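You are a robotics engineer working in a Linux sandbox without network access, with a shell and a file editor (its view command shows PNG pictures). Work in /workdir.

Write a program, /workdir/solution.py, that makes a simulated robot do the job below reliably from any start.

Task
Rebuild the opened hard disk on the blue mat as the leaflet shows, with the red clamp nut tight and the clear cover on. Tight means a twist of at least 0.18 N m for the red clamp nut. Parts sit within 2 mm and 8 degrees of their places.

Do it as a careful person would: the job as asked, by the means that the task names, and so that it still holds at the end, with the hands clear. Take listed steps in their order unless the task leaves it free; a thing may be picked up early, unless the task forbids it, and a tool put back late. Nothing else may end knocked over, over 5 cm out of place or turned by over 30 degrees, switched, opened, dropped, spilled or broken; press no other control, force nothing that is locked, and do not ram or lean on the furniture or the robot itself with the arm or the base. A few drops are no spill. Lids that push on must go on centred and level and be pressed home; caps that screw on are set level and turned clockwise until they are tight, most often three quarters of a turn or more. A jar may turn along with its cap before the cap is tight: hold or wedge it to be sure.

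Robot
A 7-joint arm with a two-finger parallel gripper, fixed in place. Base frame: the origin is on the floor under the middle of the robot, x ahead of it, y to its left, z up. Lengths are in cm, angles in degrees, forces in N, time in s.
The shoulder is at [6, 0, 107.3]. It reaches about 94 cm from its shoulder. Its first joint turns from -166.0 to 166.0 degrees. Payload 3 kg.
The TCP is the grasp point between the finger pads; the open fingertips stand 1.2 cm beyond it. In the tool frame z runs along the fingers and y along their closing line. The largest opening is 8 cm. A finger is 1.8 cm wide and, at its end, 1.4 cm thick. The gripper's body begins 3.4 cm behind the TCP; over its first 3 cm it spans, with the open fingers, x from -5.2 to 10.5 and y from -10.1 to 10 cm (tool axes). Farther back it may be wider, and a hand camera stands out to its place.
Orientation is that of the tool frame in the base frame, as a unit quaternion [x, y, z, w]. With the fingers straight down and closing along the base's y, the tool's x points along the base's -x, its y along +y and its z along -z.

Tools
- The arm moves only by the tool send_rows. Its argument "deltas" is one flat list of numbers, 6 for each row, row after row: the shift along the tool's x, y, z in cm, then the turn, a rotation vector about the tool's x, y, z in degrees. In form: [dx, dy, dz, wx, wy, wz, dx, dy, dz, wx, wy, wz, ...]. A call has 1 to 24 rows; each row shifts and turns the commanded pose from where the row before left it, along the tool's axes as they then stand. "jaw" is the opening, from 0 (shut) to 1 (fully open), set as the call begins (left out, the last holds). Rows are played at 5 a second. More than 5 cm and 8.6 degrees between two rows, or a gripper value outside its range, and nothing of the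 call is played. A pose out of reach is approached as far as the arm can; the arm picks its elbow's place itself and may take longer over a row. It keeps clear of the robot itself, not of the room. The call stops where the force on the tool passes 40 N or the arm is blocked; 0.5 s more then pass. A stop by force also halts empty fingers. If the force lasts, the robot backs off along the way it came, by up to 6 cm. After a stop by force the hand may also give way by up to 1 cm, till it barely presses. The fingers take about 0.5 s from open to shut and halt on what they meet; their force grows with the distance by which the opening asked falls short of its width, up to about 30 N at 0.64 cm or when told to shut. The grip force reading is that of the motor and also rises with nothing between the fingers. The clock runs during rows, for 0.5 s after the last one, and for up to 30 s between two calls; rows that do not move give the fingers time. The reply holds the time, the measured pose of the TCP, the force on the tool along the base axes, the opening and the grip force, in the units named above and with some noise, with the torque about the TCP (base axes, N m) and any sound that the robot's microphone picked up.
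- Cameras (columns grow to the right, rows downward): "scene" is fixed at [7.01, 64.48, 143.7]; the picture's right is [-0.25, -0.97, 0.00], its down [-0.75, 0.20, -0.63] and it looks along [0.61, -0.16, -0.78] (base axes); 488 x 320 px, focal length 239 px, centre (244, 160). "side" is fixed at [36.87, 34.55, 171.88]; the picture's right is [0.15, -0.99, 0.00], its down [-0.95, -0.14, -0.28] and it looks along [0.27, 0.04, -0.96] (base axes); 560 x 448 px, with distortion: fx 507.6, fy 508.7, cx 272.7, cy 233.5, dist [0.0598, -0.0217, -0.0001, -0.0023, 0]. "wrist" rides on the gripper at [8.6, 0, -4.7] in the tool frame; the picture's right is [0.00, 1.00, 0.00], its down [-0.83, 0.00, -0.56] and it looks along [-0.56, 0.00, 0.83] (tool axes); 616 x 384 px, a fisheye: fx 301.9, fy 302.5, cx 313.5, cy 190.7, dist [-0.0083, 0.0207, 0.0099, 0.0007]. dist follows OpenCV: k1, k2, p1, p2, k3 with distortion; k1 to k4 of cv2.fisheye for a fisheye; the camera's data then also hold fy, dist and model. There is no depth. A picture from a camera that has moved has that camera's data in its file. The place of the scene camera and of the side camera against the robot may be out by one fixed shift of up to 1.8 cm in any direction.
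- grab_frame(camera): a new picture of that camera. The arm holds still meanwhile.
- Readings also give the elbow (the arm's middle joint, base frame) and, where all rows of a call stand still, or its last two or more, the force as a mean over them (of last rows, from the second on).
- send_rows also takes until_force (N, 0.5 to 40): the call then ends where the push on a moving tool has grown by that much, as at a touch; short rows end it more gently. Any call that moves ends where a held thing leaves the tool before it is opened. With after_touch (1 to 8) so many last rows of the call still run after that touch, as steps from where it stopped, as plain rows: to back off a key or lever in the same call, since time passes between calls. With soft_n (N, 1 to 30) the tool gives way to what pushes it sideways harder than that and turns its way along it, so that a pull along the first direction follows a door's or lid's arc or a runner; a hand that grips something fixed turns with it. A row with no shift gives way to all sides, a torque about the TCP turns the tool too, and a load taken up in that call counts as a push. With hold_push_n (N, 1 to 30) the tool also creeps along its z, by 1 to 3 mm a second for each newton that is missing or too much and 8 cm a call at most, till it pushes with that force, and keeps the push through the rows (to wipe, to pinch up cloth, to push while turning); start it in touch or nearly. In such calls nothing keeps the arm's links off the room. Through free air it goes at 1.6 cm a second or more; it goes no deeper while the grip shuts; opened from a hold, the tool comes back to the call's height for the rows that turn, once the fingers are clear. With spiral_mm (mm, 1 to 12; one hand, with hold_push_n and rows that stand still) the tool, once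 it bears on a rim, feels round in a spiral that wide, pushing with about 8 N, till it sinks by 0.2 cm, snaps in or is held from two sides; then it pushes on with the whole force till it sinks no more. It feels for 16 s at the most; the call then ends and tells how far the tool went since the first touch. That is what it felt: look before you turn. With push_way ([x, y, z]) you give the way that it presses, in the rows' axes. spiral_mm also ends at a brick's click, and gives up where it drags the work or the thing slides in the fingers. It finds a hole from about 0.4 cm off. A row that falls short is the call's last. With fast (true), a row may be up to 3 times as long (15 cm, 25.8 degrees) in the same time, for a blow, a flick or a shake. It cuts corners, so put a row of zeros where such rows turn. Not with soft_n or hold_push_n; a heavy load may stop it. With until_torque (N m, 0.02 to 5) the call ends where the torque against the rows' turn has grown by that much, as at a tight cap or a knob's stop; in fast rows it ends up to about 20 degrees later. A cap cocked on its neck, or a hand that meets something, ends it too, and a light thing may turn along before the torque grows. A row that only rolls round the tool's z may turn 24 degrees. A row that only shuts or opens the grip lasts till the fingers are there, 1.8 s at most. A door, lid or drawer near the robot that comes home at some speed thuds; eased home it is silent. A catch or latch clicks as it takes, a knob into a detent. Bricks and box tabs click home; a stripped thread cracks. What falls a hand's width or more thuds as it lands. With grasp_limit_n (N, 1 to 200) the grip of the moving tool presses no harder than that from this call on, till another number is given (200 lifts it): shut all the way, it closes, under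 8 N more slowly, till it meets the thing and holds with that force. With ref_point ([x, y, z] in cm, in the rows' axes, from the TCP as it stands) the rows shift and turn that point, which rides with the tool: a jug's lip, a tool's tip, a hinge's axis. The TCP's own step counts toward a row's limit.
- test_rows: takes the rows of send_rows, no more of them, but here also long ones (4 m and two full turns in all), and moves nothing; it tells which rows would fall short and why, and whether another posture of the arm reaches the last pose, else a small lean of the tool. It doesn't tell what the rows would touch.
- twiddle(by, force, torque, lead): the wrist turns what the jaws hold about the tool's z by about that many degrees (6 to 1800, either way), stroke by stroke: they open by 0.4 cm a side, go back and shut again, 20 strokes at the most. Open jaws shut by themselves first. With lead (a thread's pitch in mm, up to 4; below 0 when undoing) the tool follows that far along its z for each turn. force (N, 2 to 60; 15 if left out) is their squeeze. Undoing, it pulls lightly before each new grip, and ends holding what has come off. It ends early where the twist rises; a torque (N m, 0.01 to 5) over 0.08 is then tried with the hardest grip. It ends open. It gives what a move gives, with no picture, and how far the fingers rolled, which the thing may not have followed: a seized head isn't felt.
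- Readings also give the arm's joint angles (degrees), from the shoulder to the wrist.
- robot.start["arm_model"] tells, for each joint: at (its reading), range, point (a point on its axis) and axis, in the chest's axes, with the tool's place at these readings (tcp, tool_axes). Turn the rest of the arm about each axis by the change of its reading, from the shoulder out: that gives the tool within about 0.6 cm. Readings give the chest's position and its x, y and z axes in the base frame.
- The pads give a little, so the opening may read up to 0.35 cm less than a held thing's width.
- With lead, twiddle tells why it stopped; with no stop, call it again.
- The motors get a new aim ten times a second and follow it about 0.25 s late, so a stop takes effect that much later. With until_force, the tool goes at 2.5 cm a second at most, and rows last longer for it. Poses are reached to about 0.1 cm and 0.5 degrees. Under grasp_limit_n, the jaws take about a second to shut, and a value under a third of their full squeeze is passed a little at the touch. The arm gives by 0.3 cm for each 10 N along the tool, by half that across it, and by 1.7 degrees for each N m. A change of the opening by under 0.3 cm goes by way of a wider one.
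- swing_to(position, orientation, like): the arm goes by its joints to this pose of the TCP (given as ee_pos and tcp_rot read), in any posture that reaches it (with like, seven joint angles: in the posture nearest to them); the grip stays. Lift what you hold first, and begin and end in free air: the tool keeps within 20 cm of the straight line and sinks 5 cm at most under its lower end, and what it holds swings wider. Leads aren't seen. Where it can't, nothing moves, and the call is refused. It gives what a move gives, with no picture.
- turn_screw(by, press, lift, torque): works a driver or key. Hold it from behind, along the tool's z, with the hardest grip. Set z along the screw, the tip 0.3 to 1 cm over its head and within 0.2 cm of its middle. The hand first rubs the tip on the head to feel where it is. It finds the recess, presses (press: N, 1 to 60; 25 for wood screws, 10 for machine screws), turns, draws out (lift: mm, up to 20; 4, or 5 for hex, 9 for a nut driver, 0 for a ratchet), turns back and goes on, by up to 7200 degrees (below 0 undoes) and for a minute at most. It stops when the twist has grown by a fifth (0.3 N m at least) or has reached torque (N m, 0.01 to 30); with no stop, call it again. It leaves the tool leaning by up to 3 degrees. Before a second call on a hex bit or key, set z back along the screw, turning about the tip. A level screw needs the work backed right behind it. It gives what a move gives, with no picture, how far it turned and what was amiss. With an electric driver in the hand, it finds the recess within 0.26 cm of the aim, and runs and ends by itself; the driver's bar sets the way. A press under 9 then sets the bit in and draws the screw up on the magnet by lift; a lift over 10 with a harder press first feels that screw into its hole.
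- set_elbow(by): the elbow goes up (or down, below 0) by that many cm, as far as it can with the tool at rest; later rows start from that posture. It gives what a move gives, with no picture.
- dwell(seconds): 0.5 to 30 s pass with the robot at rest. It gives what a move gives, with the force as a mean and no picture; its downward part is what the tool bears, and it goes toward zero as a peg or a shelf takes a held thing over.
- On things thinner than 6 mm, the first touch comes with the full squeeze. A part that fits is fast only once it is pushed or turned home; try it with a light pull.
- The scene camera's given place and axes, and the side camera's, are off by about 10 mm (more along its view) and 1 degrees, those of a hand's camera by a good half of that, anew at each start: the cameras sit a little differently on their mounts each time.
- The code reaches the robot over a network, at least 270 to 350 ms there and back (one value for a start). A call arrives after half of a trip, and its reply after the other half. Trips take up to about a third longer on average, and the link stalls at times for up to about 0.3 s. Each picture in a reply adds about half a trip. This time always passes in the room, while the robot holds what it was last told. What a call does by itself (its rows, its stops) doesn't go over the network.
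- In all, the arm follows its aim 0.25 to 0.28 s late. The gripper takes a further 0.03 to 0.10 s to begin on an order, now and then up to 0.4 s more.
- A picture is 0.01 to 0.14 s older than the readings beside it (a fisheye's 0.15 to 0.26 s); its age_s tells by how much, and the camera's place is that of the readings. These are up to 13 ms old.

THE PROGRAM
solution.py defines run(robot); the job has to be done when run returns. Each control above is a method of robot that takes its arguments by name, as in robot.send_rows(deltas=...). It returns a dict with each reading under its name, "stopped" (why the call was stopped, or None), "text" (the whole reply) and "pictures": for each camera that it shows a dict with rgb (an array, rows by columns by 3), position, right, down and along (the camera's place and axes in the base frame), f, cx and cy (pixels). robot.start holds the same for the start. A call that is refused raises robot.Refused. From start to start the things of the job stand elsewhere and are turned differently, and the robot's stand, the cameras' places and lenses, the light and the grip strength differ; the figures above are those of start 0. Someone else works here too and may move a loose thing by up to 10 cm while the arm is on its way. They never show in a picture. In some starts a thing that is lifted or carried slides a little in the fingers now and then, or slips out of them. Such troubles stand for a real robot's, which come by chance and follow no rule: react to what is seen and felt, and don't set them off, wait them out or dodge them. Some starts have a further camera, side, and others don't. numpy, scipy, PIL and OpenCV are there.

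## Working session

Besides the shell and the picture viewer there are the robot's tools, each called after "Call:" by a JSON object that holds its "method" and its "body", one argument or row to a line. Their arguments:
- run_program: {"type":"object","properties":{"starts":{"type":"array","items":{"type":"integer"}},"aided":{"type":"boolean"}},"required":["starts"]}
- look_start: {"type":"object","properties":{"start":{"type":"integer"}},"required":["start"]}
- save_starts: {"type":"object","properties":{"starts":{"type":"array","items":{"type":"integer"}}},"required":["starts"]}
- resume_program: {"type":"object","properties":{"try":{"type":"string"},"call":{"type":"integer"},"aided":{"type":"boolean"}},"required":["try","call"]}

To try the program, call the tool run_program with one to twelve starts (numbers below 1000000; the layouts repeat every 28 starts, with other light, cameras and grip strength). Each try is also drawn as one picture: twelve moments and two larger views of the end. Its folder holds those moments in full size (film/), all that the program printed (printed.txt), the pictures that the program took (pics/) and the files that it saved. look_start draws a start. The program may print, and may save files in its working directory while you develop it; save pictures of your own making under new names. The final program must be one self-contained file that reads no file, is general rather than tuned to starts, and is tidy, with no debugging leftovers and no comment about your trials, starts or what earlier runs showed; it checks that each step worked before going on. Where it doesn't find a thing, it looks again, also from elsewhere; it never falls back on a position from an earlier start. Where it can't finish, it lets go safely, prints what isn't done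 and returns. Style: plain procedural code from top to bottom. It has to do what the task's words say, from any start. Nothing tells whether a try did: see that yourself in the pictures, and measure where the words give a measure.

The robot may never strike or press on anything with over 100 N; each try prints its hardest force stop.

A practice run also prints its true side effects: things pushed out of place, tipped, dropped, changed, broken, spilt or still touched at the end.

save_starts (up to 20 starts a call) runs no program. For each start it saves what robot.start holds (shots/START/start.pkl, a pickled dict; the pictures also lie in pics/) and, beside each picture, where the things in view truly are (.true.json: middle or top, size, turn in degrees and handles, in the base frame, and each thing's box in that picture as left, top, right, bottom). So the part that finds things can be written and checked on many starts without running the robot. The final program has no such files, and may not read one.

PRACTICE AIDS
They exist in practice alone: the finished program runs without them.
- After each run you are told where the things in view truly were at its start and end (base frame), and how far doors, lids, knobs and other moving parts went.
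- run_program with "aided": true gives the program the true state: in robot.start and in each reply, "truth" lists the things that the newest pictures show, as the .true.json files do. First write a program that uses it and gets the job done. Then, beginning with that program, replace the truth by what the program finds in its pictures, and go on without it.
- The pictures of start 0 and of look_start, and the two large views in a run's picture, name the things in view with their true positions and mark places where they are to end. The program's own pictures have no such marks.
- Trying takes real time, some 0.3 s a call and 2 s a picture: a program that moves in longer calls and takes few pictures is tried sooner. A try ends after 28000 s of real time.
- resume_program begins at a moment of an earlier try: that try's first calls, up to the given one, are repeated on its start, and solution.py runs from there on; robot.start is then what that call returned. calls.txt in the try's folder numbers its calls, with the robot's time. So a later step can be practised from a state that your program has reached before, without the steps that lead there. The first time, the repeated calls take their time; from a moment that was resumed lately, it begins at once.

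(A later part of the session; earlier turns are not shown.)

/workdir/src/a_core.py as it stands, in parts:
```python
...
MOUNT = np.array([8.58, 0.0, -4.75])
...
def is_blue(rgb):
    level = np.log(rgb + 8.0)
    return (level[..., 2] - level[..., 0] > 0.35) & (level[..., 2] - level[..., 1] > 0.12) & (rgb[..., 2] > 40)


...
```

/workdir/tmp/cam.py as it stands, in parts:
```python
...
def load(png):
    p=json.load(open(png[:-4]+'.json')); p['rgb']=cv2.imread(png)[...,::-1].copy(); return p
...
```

Call:
{"method": "run_program", "body": {
  "starts": [28,29,30,31,32,33,34,35,36,37,38,39],
  "aided": true
}}

```text
start 28: the program ran to its end; ended at 16 s after 12 calls; force stops 0; side effects: none; picture: runs/009_start28/film.png
truly, at the start (base frame, cm): platter middle [46.3, 65.2, 77.3], turned -43.0 degrees; spacer ring middle [59.2, 60.3, 77.2], turned -56.0 degrees; platter middle [39.8, 58.3, 77.3], turned -43.0 degrees; spacer ring middle [54.3, 57.1, 77.2], turned -56.0 degrees; platter middle [33.3, 51.4, 77.3], turned -43.0 degrees; orange head ramp middle [60.1, 34.9, 75.9], turned -79.0 degrees; silver magnet yoke middle [63.5, 24.5, 77.1], turned -47.0 degrees; head stack middle [54.0, 32.2, 75.9], turned -15.0 degrees; blue magnet yoke middle [66.3, 21.4, 76.9], turned -47.0 degrees; white air filter middle [74.1, 40.0, 76.0], turned -91.0 degrees; clear service cover middle [81.5, 32.6, 77.3], turned -129.0 degrees; red clamp nut middle [49.4, 53.8, 77.4], turned -56.0 degrees; parts board middle [67.4, 20.2, 76.4], turned -47.0 degrees; platter board middle [39.8, 58.3, 76.4], turned -43.0 degrees
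truly, at the end (base frame, cm): platter middle [46.3, 65.2, 77.3], turned -43.0 degrees; spacer ring middle [59.2, 60.3, 77.2], turned -56.0 degrees; platter middle [39.8, 58.3, 77.3], turned -43.0 degrees; spacer ring middle [54.3, 57.1, 77.2], turned -56.0 degrees; platter middle [33.3, 51.4, 77.3], turned -43.0 degrees; orange head ramp middle [60.1, 34.9, 75.9], turned -79.0 degrees; silver magnet yoke middle [63.5, 24.5, 77.1], turned -47.0 degrees; head stack middle [54.0, 32.2, 75.9], turned -15.0 degrees; blue magnet yoke middle [66.3, 21.4, 76.9], turned -47.0 degrees; white air filter middle [74.1, 40.0, 76.0], turned -91.0 degrees; clear service cover middle [81.5, 32.6, 77.3], turned -129.0 degrees; red clamp nut middle [49.4, 53.8, 77.4], turned -56.0 degrees; parts board middle [67.4, 20.2, 76.4], turned -47.0 degrees; brass chip shield middle [86.4, 7.6, 76.9], turned -45.0 degrees; green bridge board middle [90.0, 11.1, 77.0], turned -45.0 degrees; parts board middle [91.4, 12.6, 76.1], turned -45.0 degrees
0 -17 -15 True [-0.07 -0.13  0.05] [35.7, 19.4, 1.9, 109.4, -2.7, 66.2, -6.2]
-22 -17 -15 True [-0.07 -0.2   0.02] [48.2, 21.3, 10.8, 107.0, -0.4, 66.6, 13.8]
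-22 2 0 True [ 0.    0.08 -0.06] [51.2, 52.9, 8.0, 53.4, -6.5, 74.3, 12.6]
0 2 -5 True [-0.09 -0.14 -0.11] [36.0, 53.1, 6.0, 53.1, -5.3, 78.7, -4.2]
22 2 15 True [0.1  0.17 0.02] [19.3, 55.0, 7.4, 50.1, -0.5, 61.3, -22.0]
22 -17 -15 True [ 0.02  0.16 -0.05] [18.9, 30.6, 0.0, 92.0, -6.9, 71.2, -23.0]
real 20.607118368148804 15.8

start 29: the program ran to its end; ended at 17 s after 12 calls; force stops 0; side effects: none; picture: runs/009_start29/film.png
truly, at the start (base frame, cm): platter middle [46.2, 64.1, 77.3], turned -47.0 degrees; spacer ring middle [46.4, 47.3, 77.2], turned -54.0 degrees; platter middle [39.2, 57.6, 77.3], turned -47.0 degrees; spacer ring middle [41.6, 43.8, 77.2], turned -54.0 degrees; platter middle [32.3, 51.2, 77.3], turned -47.0 degrees; orange head ramp middle [58.0, 10.7, 75.9], turned 113.0 degrees; silver magnet yoke middle [59.1, 21.1, 77.1], turned -49.0 degrees; head stack middle [53.7, 25.9, 75.9], turned -137.0 degrees; blue magnet yoke middle [61.8, 18.0, 76.9], turned -49.0 degrees; white air filter middle [81.1, 34.6, 76.0], turned -171.0 degrees; clear service cover middle [72.9, 26.7, 77.3], turned 122.0 degrees; red clamp nut middle [36.9, 40.3, 77.4], turned -54.0 degrees; parts board middle [62.9, 16.7, 76.4], turned -49.0 degrees; ring board middle [41.6, 43.8, 76.2], turned -54.0 degrees; brass chip shield middle [82.9, 4.1, 76.9], turned -45.0 degrees
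truly, at the end (base frame, cm): platter middle [46.2, 64.1, 77.3], turned -47.0 degrees; spacer ring middle [46.4, 47.3, 77.2], turned -54.0 degrees; platter middle [39.2, 57.6, 77.3], turned -47.0 degrees; spacer ring middle [41.6, 43.8, 77.2], turned -54.0 degrees; platter middle [32.3, 51.2, 77.3], turned -47.0 degrees; orange head ramp middle [58.0, 10.7, 75.9], turned 113.0 degrees; silver magnet yoke middle [59.1, 21.1, 77.1], turned -49.0 degrees; head stack middle [53.7, 25.9, 75.9], turned -137.0 degrees; blue magnet yoke middle [61.8, 18.0, 76.9], turned -49.0 degrees; white air filter middle [81.1, 34.6, 76.0], turned -171.0 degrees; clear service cover middle [72.9, 26.7, 77.3], turned 122.0 degrees; red clamp nut middle [36.9, 40.3, 77.4], turned -54.0 degrees; parts board middle [62.9, 16.7, 76.4], turned -49.0 degrees; brass chip shield middle [82.9, 4.1, 76.9], turned -45.0 degrees; green bridge board middle [86.5, 7.6, 77.0], turned -45.0 degrees; parts board middle [87.8, 9.1, 76.1], turned -45.0 degrees
0 -17 -15 True [-0.03 -0.07 -0.09] [27.9, 13.8, 9.5, 118.2, -4.6, 63.5, -4.9]
-22 -17 -15 True [ 0.14 -0.09  0.03] [40.7, 16.2, 19.2, 115.4, -1.4, 63.9, 15.7]
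-22 2 -15 True [-0.06 -0.16 -0.24] [47.3, 53.2, 15.1, 55.1, -8.5, 87.7, 14.6]
0 2 -15 True [ 0.1  -0.14 -0.18] [32.5, 50.3, 11.3, 59.4, -9.6, 86.1, -2.1]
22 2 0 True [0.21 0.16 0.03] [18.2, 56.3, 9.5, 47.2, -8.1, 77.1, -19.8]
22 -17 -15 True [ 0.03 -0.1   0.02] [10.5, 24.3, 7.4, 102.3, -10.6, 67.4, -22.1]
real 19.451691389083862 16.7

start 30: the program ran to its end; ended at 18 s after 12 calls; force stops 0; side effects: none; picture: runs/009_start30/film.png
truly, at the start (base frame, cm): platter middle [43.7, 54.7, 77.3], turned -45.0 degrees; spacer ring middle [49.8, 44.1, 77.2], turned -57.0 degrees; platter middle [37.0, 48.0, 77.3], turned -45.0 degrees; spacer ring middle [44.9, 40.9, 77.2], turned -57.0 degrees; platter middle [30.3, 41.3, 77.3], turned -45.0 degrees; orange head ramp middle [65.8, 25.3, 75.9], turned 23.0 degrees; silver magnet yoke middle [57.3, 17.5, 77.1], turned -44.0 degrees; head stack middle [54.8, 9.4, 75.9], turned 140.0 degrees; blue magnet yoke middle [60.3, 14.6, 76.9], turned -44.0 degrees; white air filter middle [58.8, 47.7, 76.0], turned -80.0 degrees; clear service cover middle [78.3, 16.2, 77.3], turned 147.0 degrees; red clamp nut middle [40.0, 37.7, 77.4], turned -57.0 degrees; ring board middle [44.9, 40.9, 76.2], turned -57.0 degrees; platter board middle [37.0, 48.0, 76.4], turned -45.0 degrees; parts board middle [61.5, 13.5, 76.4], turned -44.0 degrees; purple cache battery middle [19.4, 53.4, 77.3], turned -57.0 degrees
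truly, at the end (base frame, cm): platter middle [43.7, 54.7, 77.3], turned -45.0 degrees; spacer ring middle [49.8, 44.1, 77.2], turned -57.0 degrees; platter middle [37.0, 48.0, 77.3], turned -45.0 degrees; spacer ring middle [44.9, 40.9, 77.2], turned -57.0 degrees; platter middle [30.3, 41.3, 77.3], turned -45.0 degrees; orange head ramp middle [65.8, 25.3, 75.9], turned 23.0 degrees; silver magnet yoke middle [57.3, 17.5, 77.1], turned -44.0 degrees; head stack middle [54.8, 9.4, 75.9], turned 140.0 degrees; blue magnet yoke middle [60.3, 14.6, 76.9], turned -44.0 degrees; white air filter middle [58.8, 47.7, 76.0], turned -80.0 degrees; clear service cover middle [78.3, 16.2, 77.3], turned 147.0 degrees; red clamp nut middle [40.0, 37.7, 77.4], turned -57.0 degrees; parts board middle [61.5, 13.5, 76.4], turned -44.0 degrees; brass chip shield middle [82.9, -3.0, 76.9], turned -45.0 degrees; green bridge board middle [86.5, 0.5, 77.0], turned -45.0 degrees; parts board middle [87.8, 2.0, 76.1], turned -45.0 degrees
0 -17 -15 True [ 0.04 -0.08 -0.13] [34.3, 8.8, -3.0, 125.1, -3.2, 60.6, -10.9]
-22 -17 -15 True [ 0.05  0.15 -0.09] [46.4, 8.7, 9.0, 125.3, 1.8, 60.6, 10.3]
-22 2 -15 True [-0.06  0.19 -0.03] [47.0, 40.9, 7.5, 74.9, -2.6, 79.3, 10.0]
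0 2 -15 True [-0.19  0.17 -0.  ] [34.2, 40.8, 1.3, 74.7, -3.2, 79.3, -7.9]
22 2 -5 True [-0.13  0.06 -0.01] [19.0, 51.5, -0.9, 55.6, -1.6, 77.4, -25.3]
22 -17 -15 True [ 0.   -0.03 -0.05] [15.3, 21.8, -4.3, 106.3, -7.0, 64.5, -29.4]
real 18.67721652984619 17.4

start 31: the program ran to its end; ended at 17 s after 12 calls; force stops 0; side effects: none; picture: runs/009_start31/film.png
truly, at the start (base frame, cm): platter middle [38.6, 64.2, 77.3], turned -46.0 degrees; spacer ring middle [47.3, 55.5, 77.2], turned -53.0 degrees; platter middle [31.8, 57.5, 77.3], turned -46.0 degrees; spacer ring middle [42.6, 52.0, 77.2], turned -53.0 degrees; platter middle [25.0, 50.9, 77.3], turned -46.0 degrees; orange head ramp middle [36.0, 33.9, 75.9], turned -47.0 degrees; silver magnet yoke middle [49.5, 32.3, 77.1], turned -49.0 degrees; head stack middle [61.7, 41.5, 77.5], turned -22.0 degrees; blue magnet yoke middle [52.2, 29.1, 76.9], turned -49.0 degrees; white air filter middle [63.8, 33.4, 76.0], turned 81.0 degrees; clear service cover middle [78.6, 29.4, 77.3], turned -64.0 degrees; red clamp nut middle [37.9, 48.5, 77.4], turned -53.0 degrees; parts board middle [53.2, 27.8, 76.4], turned -49.0 degrees; ring board middle [42.6, 52.0, 76.2], turned -53.0 degrees
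truly, at the end (base frame, cm): platter middle [38.6, 64.2, 77.3], turned -46.0 degrees; spacer ring middle [47.3, 55.5, 77.2], turned -53.0 degrees; platter middle [31.8, 57.5, 77.3], turned -46.0 degrees; spacer ring middle [42.6, 52.0, 77.2], turned -53.0 degrees; platter middle [25.0, 50.9, 77.3], turned -46.0 degrees; orange head ramp middle [36.0, 33.9, 75.9], turned -47.0 degrees; silver magnet yoke middle [49.5, 32.3, 77.1], turned -49.0 degrees; head stack middle [61.7, 41.5, 77.5], turned -22.0 degrees; blue magnet yoke middle [52.2, 29.1, 76.9], turned -49.0 degrees; white air filter middle [63.8, 33.4, 76.0], turned 81.0 degrees; clear service cover middle [78.6, 29.4, 77.3], turned -64.0 degrees; red clamp nut middle [37.9, 48.5, 77.4], turned -53.0 degrees; parts board middle [53.2, 27.8, 76.4], turned -49.0 degrees; brass chip shield middle [79.3, 7.6, 76.9], turned -45.0 degrees; green bridge board middle [82.9, 11.1, 77.0], turned -45.0 degrees; parts board middle [84.3, 12.6, 76.1], turned -45.0 degrees
0 -17 -15 True [-0.02 -0.01 -0.03] [39.4, 12.1, 2.0, 120.2, -1.8, 62.7, -3.1]
-22 -17 -15 True [-0.09 -0.08 -0.13] [51.7, 16.5, 12.4, 114.6, 1.3, 63.6, 17.7]
-22 2 -15 True [ 0.02 -0.04 -0.03] [53.9, 54.3, 9.5, 51.9, -3.9, 88.9, 15.5]
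0 2 -15 True [0.05 0.01 0.01] [38.7, 47.5, 6.1, 63.3, -5.1, 84.4, -1.0]
22 2 -5 True [ 0.05 -0.16  0.08] [24.0, 52.2, 3.5, 54.2, -4.6, 78.4, -18.0]
22 -17 -15 True [-0.03  0.   -0.07] [21.3, 20.6, -0.8, 107.8, -6.4, 65.3, -21.8]
real 18.533507108688354 16.3

start 32: the program ran to its end; ended at 17 s after 12 calls; force stops 0; side effects: none; picture: runs/009_start32/film.png
truly, at the start (base frame, cm): platter middle [46.1, 63.8, 77.3], turned -47.0 degrees; spacer ring middle [43.6, 49.4, 77.2], turned -44.0 degrees; platter middle [39.2, 57.2, 77.3], turned -47.0 degrees; spacer ring middle [39.5, 45.2, 77.2], turned -44.0 degrees; platter middle [32.3, 50.7, 77.3], turned -47.0 degrees; orange head ramp middle [45.7, 39.3, 75.9], turned -96.0 degrees; silver magnet yoke middle [51.8, 25.3, 77.1], turned -54.0 degrees; head stack middle [61.1, 12.1, 76.2], turned -70.0 degrees; blue magnet yoke middle [54.3, 21.9, 76.9], turned -54.0 degrees; white air filter middle [65.6, 50.3, 76.0], turned 84.0 degrees; clear service cover middle [74.5, 26.7, 77.3], turned 157.0 degrees; red clamp nut middle [35.4, 40.9, 77.4], turned -44.0 degrees; ring board middle [39.5, 45.2, 76.2], turned -44.0 degrees; platter board middle [39.2, 57.2, 76.4], turned -47.0 degrees; parts board middle [55.2, 20.6, 76.4], turned -54.0 degrees; purple cache battery middle [19.4, 60.5, 77.3], turned -57.0 degrees
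truly, at the end (base frame, cm): platter middle [46.1, 63.8, 77.3], turned -47.0 degrees; spacer ring middle [43.6, 49.4, 77.2], turned -44.0 degrees; platter middle [39.2, 57.2, 77.3], turned -47.0 degrees; spacer ring middle [39.5, 45.2, 77.2], turned -44.0 degrees; platter middle [32.3, 50.7, 77.3], turned -47.0 degrees; orange head ramp middle [45.7, 39.3, 75.9], turned -96.0 degrees; silver magnet yoke middle [51.8, 25.3, 77.1], turned -54.0 degrees; head stack middle [61.1, 12.1, 76.2], turned -70.0 degrees; blue magnet yoke middle [54.3, 21.9, 76.9], turned -54.0 degrees; white air filter middle [65.6, 50.3, 76.0], turned 84.0 degrees; clear service cover middle [74.5, 26.7, 77.3], turned 157.0 degrees; red clamp nut middle [35.4, 40.9, 77.4], turned -44.0 degrees; parts board middle [55.2, 20.6, 76.4], turned -54.0 degrees; brass chip shield middle [82.9, 4.1, 76.9], turned -45.0 degrees; green bridge board middle [86.5, 7.6, 77.0], turned -45.0 degrees; parts board middle [87.8, 9.1, 76.1], turned -45.0 degrees
0 -17 -15 True [-0.15  0.05  0.23] [41.8, 12.1, -4.8, 119.9, -1.5, 63.0, -8.5]
-22 -17 -15 True [ 0.03 -0.2  -0.03] [53.4, 13.4, 6.1, 118.5, 2.3, 62.9, 12.0]
-22 2 -15 True [ 0.11 -0.2  -0.04] [54.1, 48.7, 2.9, 61.2, 0.5, 85.0, 10.0]
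0 2 -15 True [0.08 0.12 0.16] [39.8, 47.6, -0.6, 62.7, -1.3, 84.7, -6.6]
22 2 0 True [ 0.04 -0.14  0.09] [23.5, 52.8, -1.4, 53.1, 1.3, 74.1, -24.1]
22 -17 -15 True [-0.19  0.1   0.1 ] [23.9, 23.5, -7.4, 103.6, -4.9, 66.1, -27.1]
real 19.01000690460205 16.5

start 33: the program ran to its end; ended at 17 s after 12 calls; force stops 0; side effects: none; picture: runs/009_start33/film.png
truly, at the start (base frame, cm): platter middle [46.8, 58.4, 77.3], turned -43.0 degrees; spacer ring middle [52.7, 50.4, 77.2], turned -31.0 degrees; platter middle [40.3, 51.5, 77.3], turned -43.0 degrees; spacer ring middle [49.7, 45.3, 77.2], turned -31.0 degrees; platter middle [33.8, 44.6, 77.3], turned -43.0 degrees; orange head ramp middle [55.4, 33.0, 75.9], turned -55.0 degrees; silver magnet yoke middle [62.7, 22.5, 77.1], turned -54.0 degrees; head stack middle [66.7, 5.7, 75.9], turned -91.0 degrees; blue magnet yoke middle [65.2, 19.1, 76.9], turned -54.0 degrees; white air filter middle [51.0, 32.8, 76.0], turned 148.0 degrees; clear service cover middle [77.5, 28.5, 77.3], turned 43.0 degrees; red clamp nut middle [46.7, 40.3, 77.4], turned -31.0 degrees; parts board middle [66.2, 17.7, 76.4], turned -54.0 degrees
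truly, at the end (base frame, cm): platter middle [46.8, 58.4, 77.3], turned -43.0 degrees; spacer ring middle [52.7, 50.4, 77.2], turned -31.0 degrees; platter middle [40.3, 51.5, 77.3], turned -43.0 degrees; spacer ring middle [49.7, 45.3, 77.2], turned -31.0 degrees; platter middle [33.8, 44.6, 77.3], turned -43.0 degrees; orange head ramp middle [55.4, 33.0, 75.9], turned -55.0 degrees; silver magnet yoke middle [62.7, 22.5, 77.1], turned -54.0 degrees; head stack middle [66.7, 5.7, 75.9], turned -91.0 degrees; blue magnet yoke middle [65.2, 19.1, 76.9], turned -54.0 degrees; white air filter middle [51.0, 32.8, 76.0], turned 148.0 degrees; clear service cover middle [77.5, 28.5, 77.3], turned 43.0 degrees; red clamp nut middle [46.7, 40.3, 77.4], turned -31.0 degrees; parts board middle [66.2, 17.7, 76.4], turned -54.0 degrees; brass chip shield middle [86.4, 0.6, 76.9], turned -45.0 degrees; green bridge board middle [90.0, 4.1, 77.0], turned -45.0 degrees; parts board middle [91.4, 5.5, 76.1], turned -45.0 degrees
0 -17 -15 True [ 0.03  0.09 -0.03] [20.0, 16.2, 12.5, 114.8, -7.4, 64.1, -8.6]
-22 -17 -15 True [-0.02 -0.03  0.01] [32.7, 15.2, 21.9, 117.1, -3.6, 63.4, 11.6]
-22 2 -15 True [0.02 0.07 0.01] [42.1, 53.3, 17.3, 54.7, -11.5, 88.6, 11.3]
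0 2 -15 True [-0.05  0.05 -0.03] [28.6, 55.2, 13.1, 50.6, -12.7, 90.2, -5.7]
22 2 15 True [-0.    0.02  0.01] [9.5, 52.2, 15.8, 56.1, -6.6, 59.6, -24.6]
22 -17 -15 True [-0.02 -0.03 -0.1 ] [4.7, 30.2, 10.2, 93.3, -13.4, 70.6, -24.9]
real 21.14390468597412 16.5

start 34: the program ran to its end; ended at 17 s after 12 calls; force stops 0; side effects: none; picture: runs/009_start34/film.png
truly, at the start (base frame, cm): platter middle [44.9, 55.8, 77.3], turned -44.0 degrees; spacer ring middle [44.7, 43.1, 77.2], turned -32.0 degrees; platter middle [38.2, 49.1, 77.3], turned -44.0 degrees; spacer ring middle [41.5, 38.1, 77.2], turned -32.0 degrees; platter middle [31.6, 42.3, 77.3], turned -44.0 degrees; orange head ramp middle [42.0, 15.5, 75.7], turned -45.0 degrees; silver magnet yoke middle [57.4, 15.7, 77.1], turned -35.0 degrees; head stack middle [67.5, 16.2, 75.9], turned 130.0 degrees; blue magnet yoke middle [60.8, 13.3, 76.9], turned -35.0 degrees; white air filter middle [67.2, -1.2, 76.0], turned -114.0 degrees; clear service cover middle [75.8, 23.5, 77.3], turned 116.0 degrees; red clamp nut middle [38.4, 33.1, 77.4], turned -32.0 degrees; parts board middle [62.1, 12.4, 76.4], turned -35.0 degrees
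truly, at the end (base frame, cm): platter middle [44.9, 55.8, 77.3], turned -44.0 degrees; spacer ring middle [44.7, 43.1, 77.2], turned -32.0 degrees; platter middle [38.2, 49.1, 77.3], turned -44.0 degrees; spacer ring middle [41.5, 38.1, 77.2], turned -32.0 degrees; platter middle [31.6, 42.3, 77.3], turned -44.0 degrees; orange head ramp middle [42.0, 15.5, 75.7], turned -45.0 degrees; silver magnet yoke middle [57.4, 15.7, 77.1], turned -35.0 degrees; head stack middle [67.5, 16.2, 75.9], turned 130.0 degrees; blue magnet yoke middle [60.8, 13.3, 76.9], turned -35.0 degrees; white air filter middle [67.2, -1.2, 76.0], turned -114.0 degrees; clear service cover middle [75.8, 23.5, 77.3], turned 116.0 degrees; red clamp nut middle [38.4, 33.1, 77.4], turned -32.0 degrees; parts board middle [62.1, 12.4, 76.4], turned -35.0 degrees; brass chip shield middle [82.9, -3.0, 76.9], turned -45.0 degrees; green bridge board middle [86.5, 0.5, 77.0], turned -45.0 degrees; parts board middle [87.8, 2.0, 76.1], turned -45.0 degrees
0 -17 -15 True [ 0.06 -0.02 -0.06] [15.7, 7.1, 15.2, 127.0, -6.2, 61.0, -10.1]
-22 -17 -15 True [-0.15  0.15 -0.08] [28.7, 6.3, 27.0, 128.7, 0.0, 60.5, 11.1]
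-22 2 -15 True [ 0.04 -0.07 -0.04] [35.6, 38.8, 22.4, 81.0, -11.4, 77.9, 14.3]
0 2 -15 True [-0.13 -0.03 -0.3 ] [22.2, 39.2, 17.0, 79.3, -12.9, 78.4, -3.5]
22 2 -10 True [-0.06 -0.02 -0.06] [12.2, 54.0, 12.1, 51.9, -13.8, 84.2, -22.4]
22 -17 -15 True [ 0.02 -0.06  0.08] [0.5, 21.0, 11.1, 107.2, -13.4, 65.4, -26.7]
real 20.668781518936157 16.6

start 35: the program ran to its end; ended at 18 s after 12 calls; force stops 0; side effects: none; picture: runs/009_start35/film.png
truly, at the start (base frame, cm): platter middle [6.5, 78.9, 77.3], turned 3.0 degrees; spacer ring middle [17.1, 69.9, 77.2], turned 16.0 degrees; platter middle [7.1, 69.5, 77.3], turned 3.0 degrees; spacer ring middle [18.8, 64.2, 77.2], turned 16.0 degrees; platter middle [7.7, 60.0, 77.3], turned 3.0 degrees; orange head ramp middle [36.0, 59.9, 75.9], turned 63.0 degrees; silver magnet yoke middle [46.7, 56.9, 77.1], turned 3.0 degrees; head stack middle [59.3, 55.3, 76.5], turned -125.0 degrees; blue magnet yoke middle [50.9, 57.1, 76.9], turned 3.0 degrees; white air filter middle [29.4, 61.7, 76.0], turned 41.0 degrees; clear service cover middle [52.7, 71.2, 77.3], turned -174.0 degrees; red clamp nut middle [20.4, 58.6, 77.4], turned 16.0 degrees; purple cache battery middle [-9.0, 56.5, 77.3], turned -12.0 degrees; black fan middle [-17.0, 56.5, 78.2], turned 10.0 degrees; orange boot stick middle [-10.1, 68.4, 78.2], turned 0.0 degrees
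truly, at the end (base frame, cm): platter middle [6.5, 78.9, 77.3], turned 3.0 degrees; spacer ring middle [17.1, 69.9, 77.2], turned 16.0 degrees; platter middle [7.1, 69.5, 77.3], turned 3.0 degrees; spacer ring middle [18.8, 64.2, 77.2], turned 16.0 degrees; platter middle [7.7, 60.0, 77.3], turned 3.0 degrees; orange head ramp middle [36.0, 59.9, 75.9], turned 63.0 degrees; silver magnet yoke middle [46.7, 56.9, 77.1], turned 3.0 degrees; head stack middle [59.3, 55.3, 76.5], turned -125.0 degrees; blue magnet yoke middle [50.9, 57.1, 76.9], turned 3.0 degrees; white air filter middle [29.4, 61.7, 76.0], turned 41.0 degrees; clear service cover middle [52.7, 71.2, 77.3], turned -174.0 degrees; red clamp nut middle [20.4, 58.6, 77.4], turned 16.0 degrees; parts board middle [52.5, 57.2, 76.4], turned 3.0 degrees; brass chip shield middle [75.7, 61.5, 76.9], turned 0.0 degrees; green bridge board middle [75.8, 66.5, 77.0], turned 0.0 degrees; parts board middle [75.7, 68.5, 76.1], turned 0.0 degrees
0 -17 -15 True [ 0.24  0.19 -0.06] [57.4, 29.9, 10.8, 93.6, -11.6, 71.2, -17.4]
-22 -17 -15 True [0.05 0.28 0.24] [67.8, 21.5, 19.6, 107.4, -8.4, 67.5, 1.3]
-22 2 0 True [-0.12  0.25 -0.05] [76.9, 52.4, 17.8, 55.9, -14.5, 73.6, 2.3]
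0 2 15 True [-0.04 -0.02 -0.07] [60.2, 53.3, 18.6, 55.2, -11.5, 59.1, -15.7]
22 2 25 False [-13.98  -0.11  -1.08] [60.0, 69.9, 18.5, 24.4, -10.0, 69.8, -24.0]
22 -17 -10 False [-0.54  0.02  0.01] [45.1, 51.9, 11.8, 56.2, -15.2, 80.9, -33.2]
real 21.40169596672058 17.7

start 36: the program ran to its end; ended at 17 s after 12 calls; force stops 0; side effects: none; picture: runs/009_start36/film.png
truly, at the start (base frame, cm): platter middle [37.6, 64.1, 77.3], turned -43.0 degrees; spacer ring middle [37.1, 50.8, 77.2], turned -45.0 degrees; platter middle [31.1, 57.2, 77.3], turned -43.0 degrees; spacer ring middle [32.9, 46.6, 77.2], turned -45.0 degrees; platter middle [24.6, 50.2, 77.3], turned -43.0 degrees; orange head ramp middle [57.2, 48.2, 75.9], turned 58.0 degrees; silver magnet yoke middle [51.7, 18.8, 77.1], turned -46.0 degrees; head stack middle [51.8, 40.1, 77.0], turned 107.0 degrees; blue magnet yoke middle [54.6, 15.8, 76.9], turned -46.0 degrees; white air filter middle [42.9, 19.6, 76.0], turned -131.0 degrees; clear service cover middle [65.4, 32.5, 77.3], turned -124.0 degrees; red clamp nut middle [28.8, 42.5, 77.4], turned -45.0 degrees; parts board middle [55.7, 14.6, 76.4], turned -46.0 degrees; brass chip shield middle [75.8, 4.1, 76.9], turned -45.0 degrees; blue corner bumper middle [76.4, -5.7, 75.8], turned -37.0 degrees; green bridge board middle [79.4, 7.6, 77.0], turned -45.0 degrees
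truly, at the end (base frame, cm): platter middle [37.6, 64.1, 77.3], turned -43.0 degrees; spacer ring middle [37.1, 50.8, 77.2], turned -45.0 degrees; platter middle [31.1, 57.2, 77.3], turned -43.0 degrees; spacer ring middle [32.9, 46.6, 77.2], turned -45.0 degrees; platter middle [24.6, 50.2, 77.3], turned -43.0 degrees; orange head ramp middle [57.2, 48.2, 75.9], turned 58.0 degrees; silver magnet yoke middle [51.7, 18.8, 77.1], turned -46.0 degrees; head stack middle [51.8, 40.1, 77.0], turned 107.0 degrees; blue magnet yoke middle [54.6, 15.8, 76.9], turned -46.0 degrees; white air filter middle [42.9, 19.6, 76.0], turned -131.0 degrees; clear service cover middle [65.4, 32.5, 77.3], turned -124.0 degrees; red clamp nut middle [28.8, 42.5, 77.4], turned -45.0 degrees; parts board middle [55.7, 14.6, 76.4], turned -46.0 degrees; brass chip shield middle [75.8, 4.1, 76.9], turned -45.0 degrees; green bridge board middle [79.4, 7.6, 77.0], turned -45.0 degrees; parts board middle [80.8, 9.1, 76.1], turned -45.0 degrees
0 -17 -15 True [-0.1   0.04  0.06] [22.5, 5.1, 21.6, 130.2, -2.3, 60.1, 1.0]
-22 -17 -15 True [-0.04  0.13  0.12] [36.5, 13.2, 31.8, 121.4, -1.0, 61.1, 24.5]
-22 2 -15 True [ 0.   -0.08  0.03] [44.6, 45.3, 24.7, 71.3, -12.4, 80.9, 23.8]
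0 2 -15 True [-0.03 -0.15  0.05] [28.1, 37.5, 20.8, 83.0, -12.3, 76.9, 6.4]
22 2 -15 True [-0.04 -0.09 -0.  ] [16.9, 44.6, 14.8, 69.7, -14.5, 81.7, -11.7]
22 -17 -15 True [-0.03 -0.08  0.03] [5.8, 12.3, 15.2, 120.5, -10.3, 61.8, -17.4]
real 20.682054042816162 16.7

start 37: the program ran to its end; ended at 18 s after 12 calls; force stops 0; side effects: none; picture: runs/009_start37/film.png
truly, at the start (base frame, cm): platter middle [17.3, 64.5, 77.3], turned 0.0 degrees; spacer ring middle [27.5, 56.6, 77.2], turned 7.0 degrees; platter middle [17.3, 55.0, 77.3], turned 0.0 degrees; spacer ring middle [28.2, 50.7, 77.2], turned 7.0 degrees; platter middle [17.3, 45.5, 77.3], turned 0.0 degrees; orange head ramp middle [37.5, 44.0, 75.9], turned -17.0 degrees; silver magnet yoke middle [51.0, 44.8, 77.1], turned 9.0 degrees; head stack middle [56.6, 38.3, 76.0], turned -52.0 degrees; blue magnet yoke middle [55.1, 45.5, 76.9], turned 9.0 degrees; white air filter middle [30.2, 74.1, 76.0], turned -75.0 degrees; clear service cover middle [63.4, 64.5, 77.3], turned -160.0 degrees; red clamp nut middle [28.9, 44.9, 77.4], turned 7.0 degrees; parts board middle [56.7, 45.7, 76.4], turned 9.0 degrees
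truly, at the end (base frame, cm): platter middle [17.3, 64.5, 77.3], turned 0.0 degrees; spacer ring middle [27.5, 56.6, 77.2], turned 7.0 degrees; platter middle [17.3, 55.0, 77.3], turned 0.0 degrees; spacer ring middle [28.2, 50.7, 77.2], turned 7.0 degrees; platter middle [17.3, 45.5, 77.3], turned 0.0 degrees; orange head ramp middle [37.5, 44.0, 75.9], turned -17.0 degrees; silver magnet yoke middle [51.0, 44.8, 77.1], turned 9.0 degrees; head stack middle [56.6, 38.3, 76.0], turned -52.0 degrees; blue magnet yoke middle [55.1, 45.5, 76.9], turned 9.0 degrees; white air filter middle [30.2, 74.1, 76.0], turned -75.0 degrees; clear service cover middle [63.4, 64.5, 77.3], turned -160.0 degrees; red clamp nut middle [28.9, 44.9, 77.4], turned 7.0 degrees; parts board middle [56.7, 45.7, 76.4], turned 9.0 degrees; brass chip shield middle [85.7, 51.5, 76.9], turned 0.0 degrees; green bridge board middle [85.8, 56.5, 77.0], turned 0.0 degrees; parts board middle [85.7, 58.5, 76.1], turned 0.0 degrees
0 -17 -15 True [ 0.1   0.03 -0.03] [42.3, 25.0, 12.8, 101.9, -15.1, 67.1, -27.4]
-22 -17 -15 True [-0.02  0.05  0.08] [50.8, 9.8, 22.6, 124.4, -8.8, 61.5, -10.6]
-22 2 -15 True [ 0.11  0.   -0.08] [63.6, 42.4, 19.4, 74.5, -15.6, 80.4, -4.7]
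0 2 0 True [ 0.2  -0.09  0.01] [51.0, 52.1, 17.4, 56.1, -14.4, 73.4, -23.6]
22 2 25 False [-11.76  -0.81  -2.25] [47.4, 66.6, 18.8, 29.8, -10.5, 75.1, -34.0]
22 -17 -5 True [0.14 0.08 0.17] [35.3, 52.6, 8.3, 54.1, -10.7, 76.9, -46.3]
real 20.36186456680298 17.4

start 38: the program ran to its end; ended at 18 s after 12 calls; force stops 0; side effects: none; picture: runs/009_start38/film.png
truly, at the start (base frame, cm): platter middle [89.3, 18.2, 77.3], turned -87.0 degrees; spacer ring middle [82.8, 8.3, 77.2], turned -87.0 degrees; platter middle [79.8, 17.7, 77.3], turned -87.0 degrees; spacer ring middle [77.0, 8.0, 77.2], turned -87.0 degrees; platter middle [70.3, 17.2, 77.3], turned -87.0 degrees; orange head ramp middle [60.2, -2.9, 75.9], turned -73.0 degrees; silver magnet yoke middle [73.0, -21.2, 77.1], turned -99.0 degrees; head stack middle [59.0, -21.5, 75.9], turned -149.0 degrees; blue magnet yoke middle [72.3, -25.3, 76.9], turned -99.0 degrees; white air filter middle [67.6, -5.2, 76.0], turned -14.0 degrees; clear service cover middle [86.2, -27.1, 77.3], turned -105.0 degrees; red clamp nut middle [71.1, 7.7, 77.4], turned -87.0 degrees; parts board middle [72.0, -26.9, 76.4], turned -99.0 degrees
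truly, at the end (base frame, cm): platter middle [89.3, 18.2, 77.3], turned -87.0 degrees; spacer ring middle [82.8, 8.3, 77.2], turned -87.0 degrees; platter middle [79.8, 17.7, 77.3], turned -87.0 degrees; spacer ring middle [77.0, 8.0, 77.2], turned -87.0 degrees; platter middle [70.3, 17.2, 77.3], turned -87.0 degrees; orange head ramp middle [60.2, -2.9, 75.9], turned -73.0 degrees; silver magnet yoke middle [73.0, -21.2, 77.1], turned -99.0 degrees; head stack middle [59.0, -21.5, 75.9], turned -149.0 degrees; blue magnet yoke middle [72.3, -25.3, 76.9], turned -99.0 degrees; white air filter middle [67.6, -5.2, 76.0], turned -14.0 degrees; clear service cover middle [86.2, -27.1, 77.3], turned -105.0 degrees; red clamp nut middle [71.1, 7.7, 77.4], turned -87.0 degrees; parts board middle [72.0, -26.9, 76.4], turned -99.0 degrees; brass chip shield middle [71.5, -50.7, 76.9], turned -90.0 degrees; green bridge board middle [76.5, -50.7, 77.0], turned -90.0 degrees; parts board middle [78.5, -50.7, 76.1], turned -90.0 degrees
0 -17 -15 True [ 0.01 -0.01 -0.1 ] [23.3, 33.8, -38.6, 95.9, 17.8, 72.7, -20.5]
-22 -17 -15 True [ 0.13 -0.11  0.14] [38.7, 33.0, -34.4, 94.5, 20.4, 73.9, -2.0]
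-22 2 15 True [-0.11 -0.24 -0.  ] [23.9, 55.9, -29.5, 53.9, 25.1, 60.5, -0.4]
0 2 15 True [ 0.09 -0.13  0.01] [7.7, 55.9, -29.3, 53.5, 29.6, 61.4, -18.0]
22 2 25 False [-0.14  3.4  -0.28] [-14.9, 69.5, -21.9, 26.1, 30.7, 64.8, -26.9]
22 -17 -15 True [-0.03  0.06  0.02] [-3.9, 45.0, -32.0, 75.1, 14.9, 78.7, -35.1]
real 20.053406715393066 17.2

start 39: the program ran to its end; ended at 18 s after 12 calls; force stops 0; side effects: none; picture: runs/009_start39/film.png
truly, at the start (base frame, cm): platter middle [44.5, 62.9, 77.3], turned -45.0 degrees; spacer ring middle [55.8, 57.6, 77.2], turned -44.0 degrees; platter middle [37.8, 56.2, 77.3], turned -45.0 degrees; spacer ring middle [51.7, 53.4, 77.2], turned -44.0 degrees; platter middle [31.1, 49.5, 77.3], turned -45.0 degrees; orange head ramp middle [30.7, 40.0, 75.9], turned -141.0 degrees; silver magnet yoke middle [57.1, 25.2, 77.1], turned -49.0 degrees; head stack middle [58.8, 12.1, 76.0], turned -162.0 degrees; blue magnet yoke middle [59.8, 22.1, 76.9], turned -49.0 degrees; white air filter middle [59.2, 52.4, 76.0], turned 99.0 degrees; clear service cover middle [81.2, 25.1, 77.3], turned -117.0 degrees; red clamp nut middle [47.6, 49.2, 77.4], turned -44.0 degrees; parts board middle [60.9, 20.9, 76.4], turned -49.0 degrees
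truly, at the end (base frame, cm): platter middle [44.5, 62.9, 77.3], turned -45.0 degrees; spacer ring middle [55.8, 57.6, 77.2], turned -44.0 degrees; platter middle [37.8, 56.2, 77.3], turned -45.0 degrees; spacer ring middle [51.7, 53.4, 77.2], turned -44.0 degrees; platter middle [31.1, 49.5, 77.3], turned -45.0 degrees; orange head ramp middle [30.7, 40.0, 75.9], turned -141.0 degrees; silver magnet yoke middle [57.1, 25.2, 77.1], turned -49.0 degrees; head stack middle [58.8, 12.1, 76.0], turned -162.0 degrees; blue magnet yoke middle [59.8, 22.1, 76.9], turned -49.0 degrees; white air filter middle [59.2, 52.4, 76.0], turned 99.0 degrees; clear service cover middle [81.2, 25.1, 77.3], turned -117.0 degrees; red clamp nut middle [47.6, 49.2, 77.4], turned -44.0 degrees; parts board middle [60.9, 20.9, 76.4], turned -49.0 degrees; brass chip shield middle [82.9, 4.1, 76.9], turned -45.0 degrees; green bridge board middle [86.5, 7.6, 77.0], turned -45.0 degrees; parts board middle [87.8, 9.1, 76.1], turned -45.0 degrees
0 -17 -15 True [-0.1   0.11 -0.07] [29.6, 13.7, 5.5, 118.0, -4.3, 63.3, -8.3]
-22 -17 -15 True [-0.03  0.06 -0.17] [41.9, 14.3, 15.7, 118.0, -0.6, 62.9, 12.3]
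-22 2 -15 True [ 0.06 -0.01 -0.08] [46.7, 50.3, 12.6, 59.4, -6.8, 85.9, 11.7]
0 2 -15 True [ 0.04 -0.07 -0.03] [32.6, 49.8, 8.6, 59.7, -8.3, 86.0, -5.1]
22 2 5 True [0.02 0.01 0.05] [16.8, 53.4, 8.3, 52.4, -5.0, 70.2, -22.9]
22 -17 -15 True [-0.04 -0.11 -0.  ] [11.3, 25.9, 4.6, 99.6, -10.0, 67.8, -25.5]
real 22.5014705657959 17.4
```

```bash
ls /workdir/runs
```

```text
002_start1
004_start0
005_start0
006_start0
007_start0
008_start0
009_start28
009_start29
009_start30
009_start31
009_start32
009_start33
009_start34
009_start35
009_start36
009_start37
009_start38
009_start39
```

```bash
cd /workdir/runs; for d in 009_*; do echo $d $(stat -c %y $d/survey.pkl | cut -c12-19) $(stat -c %y $d/film.png | cut -c12-19); done; ls 009_start28 009_start28/pics; cat 009_start28/calls.txt | cut -c1-200 | head -5
cd /workdir; python3 - <<'E'
import pickle,numpy as np,cv2
d=pickle.load(open('runs/009_start31/survey.pkl','rb'))
im=[v['pictures']['wrist']['rgb'][::-1,::-1] for v in d['views']]
cv2.imwrite('tmp/a.png',np.vstack([np.hstack([im[2],im[3],im[4]]),np.hstack([im[1],im[0],im[5]])])[...,::-1])
E
```

```text
009_start28 16:34:09 00:00:00
009_start29 16:33:46 00:00:00
009_start30 16:34:33 00:00:00
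009_start31 16:34:34 00:00:00
009_start32 16:34:32 00:00:00
009_start33 16:34:12 00:00:00
009_start34 16:34:11 00:00:00
009_start35 16:33:49 00:00:00
009_start36 16:34:14 00:00:00
009_start37 16:33:49 00:00:00
009_start38 16:34:35 00:00:00
009_start39 16:33:49 00:00:00
009_start28:
calls.txt
film
film.png
pics
printed.txt
solution.py
survey.pkl

009_start28/pics:
000_scene.json
000_scene.png
000_side.json
000_side.png
000_wrist.json
000_wrist.png
002_wrist.json
002_wrist.png
005_wrist.json
005_wrist.png
007_wrist.json
007_wrist.png
010_wrist.json
010_wrist.png
012_wrist.json
012_wrist.png
015_wrist.json
015_wrist.png
1 2.6 s send_rows
2 2.9 s grab_frame
3 5.3 s send_rows
4 5.5 s grab_frame
5 7.9 s send_rows
```

View /workdir/tmp/a.png

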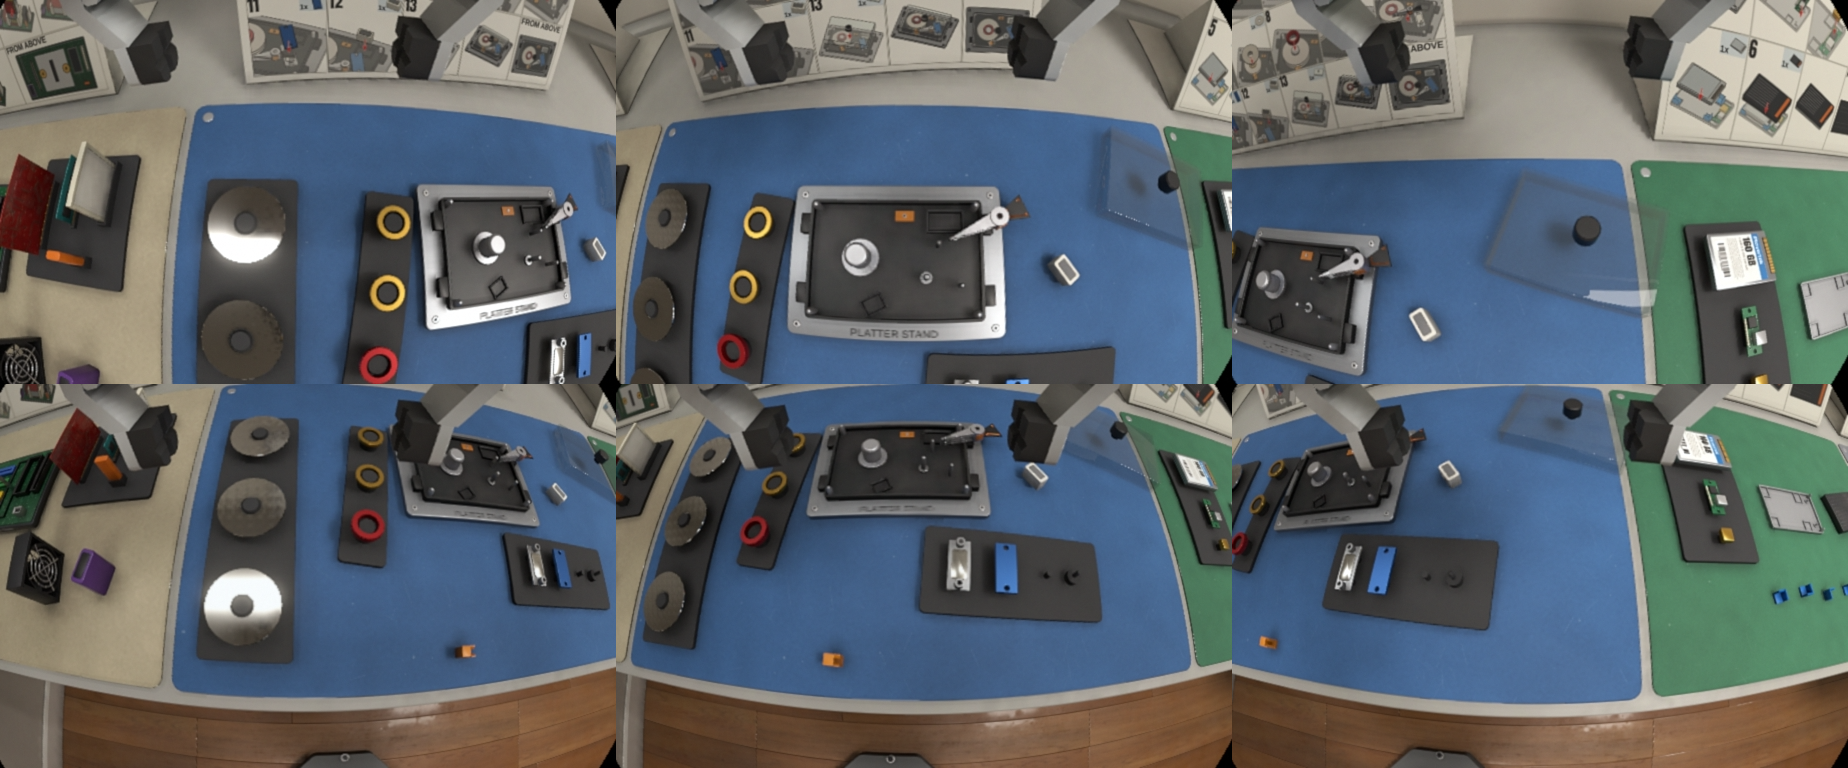

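```bash
cd /workdir; cat > tmp/q.py <<'E'
import sys; sys.path.insert(0,'/workdir')
exec(open('src/a_core.py').read())
import pickle
np.set_printoptions(precision=2,suppress=True,linewidth=200)
rows=[]
for s in range(28,40):
    d=pickle.load(open(f'runs/009_start{s}/survey.pkl','rb'))
    t=''
    for v in d['views'][:4]:
        im=v['pictures']['wrist']['rgb']; t+=str(np.median(im[is_blue(im)],0).astype(int))
    im=d['views'][3]['pictures']['wrist']['rgb']
    m=is_blue(im); g=im.astype(np.float32); hp=g-cv2.GaussianBlur(g,(0,0),2); m=cv2.erode(m.astype(np.uint8),np.ones((15,15)))>0
    b=[v['pictures']['wrist']['position']-v['last']['ee_pos']-Rotation.from_quat(v['last']['tcp_rot']).as_matrix()@MOUNT for v in d['views']]
    print(s,t,'noise',hp[m].std(0),'b',np.mean(b,0),np.std(b,0))
    rows.append(cv2.resize(im[::-1,::-1],None,fx=0.75,fy=0.75,interpolation=cv2.INTER_AREA))
cv2.imwrite('tmp/a.png',np.vstack([np.hstack(rows[i:i+4]) for i in (0,4,8)])[...,::-1])
print(cv2.remap(np.zeros((10,10,9),np.float32),np.zeros((3,3,2),np.float32),None,cv2.INTER_LINEAR).shape)
E
python3 tmp/q.py
```

```text
28 [ 79 116 163][ 67  97 137][ 74 109 154][ 66  97 138] noise [1.1  1.14 1.23] b [ 0.08 -0.04 -0.12] [0.02 0.01 0.02]
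29 [ 75 108 161][ 74 105 153][ 70 100 148][ 71 101 151] noise [1.09 1.14 1.26] b [-0.06 -0.01 -0.07] [0.02 0.02 0.02]
30 [ 70  92 119][ 70  91 117][ 62  81 104][ 63  84 109] noise [0.78 0.8  0.84] b [-0.07  0.01 -0.09] [0.02 0.03 0.02]
31 [ 64  93 131][ 64  91 127][ 63  91 129][ 67  97 135] noise [0.95 0.99 1.08] b [-0.01  0.08 -0.1 ] [0.01 0.02 0.01]
32 [ 67  94 126][ 57  80 107][ 57  80 107][ 62  88 116] noise [0.87 0.91 0.97] b [-0.09  0.04 -0.09] [0.02 0.02 0.02]
33 [ 91 130 181][ 87 122 169][ 81 115 159][ 92 129 180] noise [1.43 1.47 1.55] b [-0.03 -0.1  -0.11] [0.02 0.02 0.02]
34 [ 82 120 166][ 82 120 166][ 75 109 151][ 80 117 164] noise [1.24 1.32 1.42] b [ 0.09  0.05 -0.49] [0.02 0.02 0.01]
35 [ 88 135 190][ 95 141 196][ 93 140 196][ 97 148 208] noise [1.36 1.47 1.56] b [-0.1  -0.02 -0.12] [0.03 0.02 0.01]
36 [ 95 139 192][ 90 129 177][ 84 121 168][ 95 136 188] noise [1.35 1.43 1.5 ] b [ 0.1  -0.01 -0.1 ] [0.02 0.02 0.01]
37 [ 94 145 208][ 75 115 166][ 69 108 160][ 73 113 164] noise [1.27 1.29 1.4 ] b [-0.08 -0.05 -0.1 ] [0.02 0.02 0.04]
38 [ 78 111 156][ 69  99 139][ 74 106 149][ 70 100 141] noise [1.14 1.19 1.33] b [-0.01  0.1  -0.09] [0.01 0.02 0.01]
39 [ 73 105 144][ 72 101 138][ 65  93 129][ 68  98 135] noise [1.04 1.08 1.13] b [ 0.07  0.07 -0.1 ] [0.01 0.02 0.02]
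(3, 3, 9)
```

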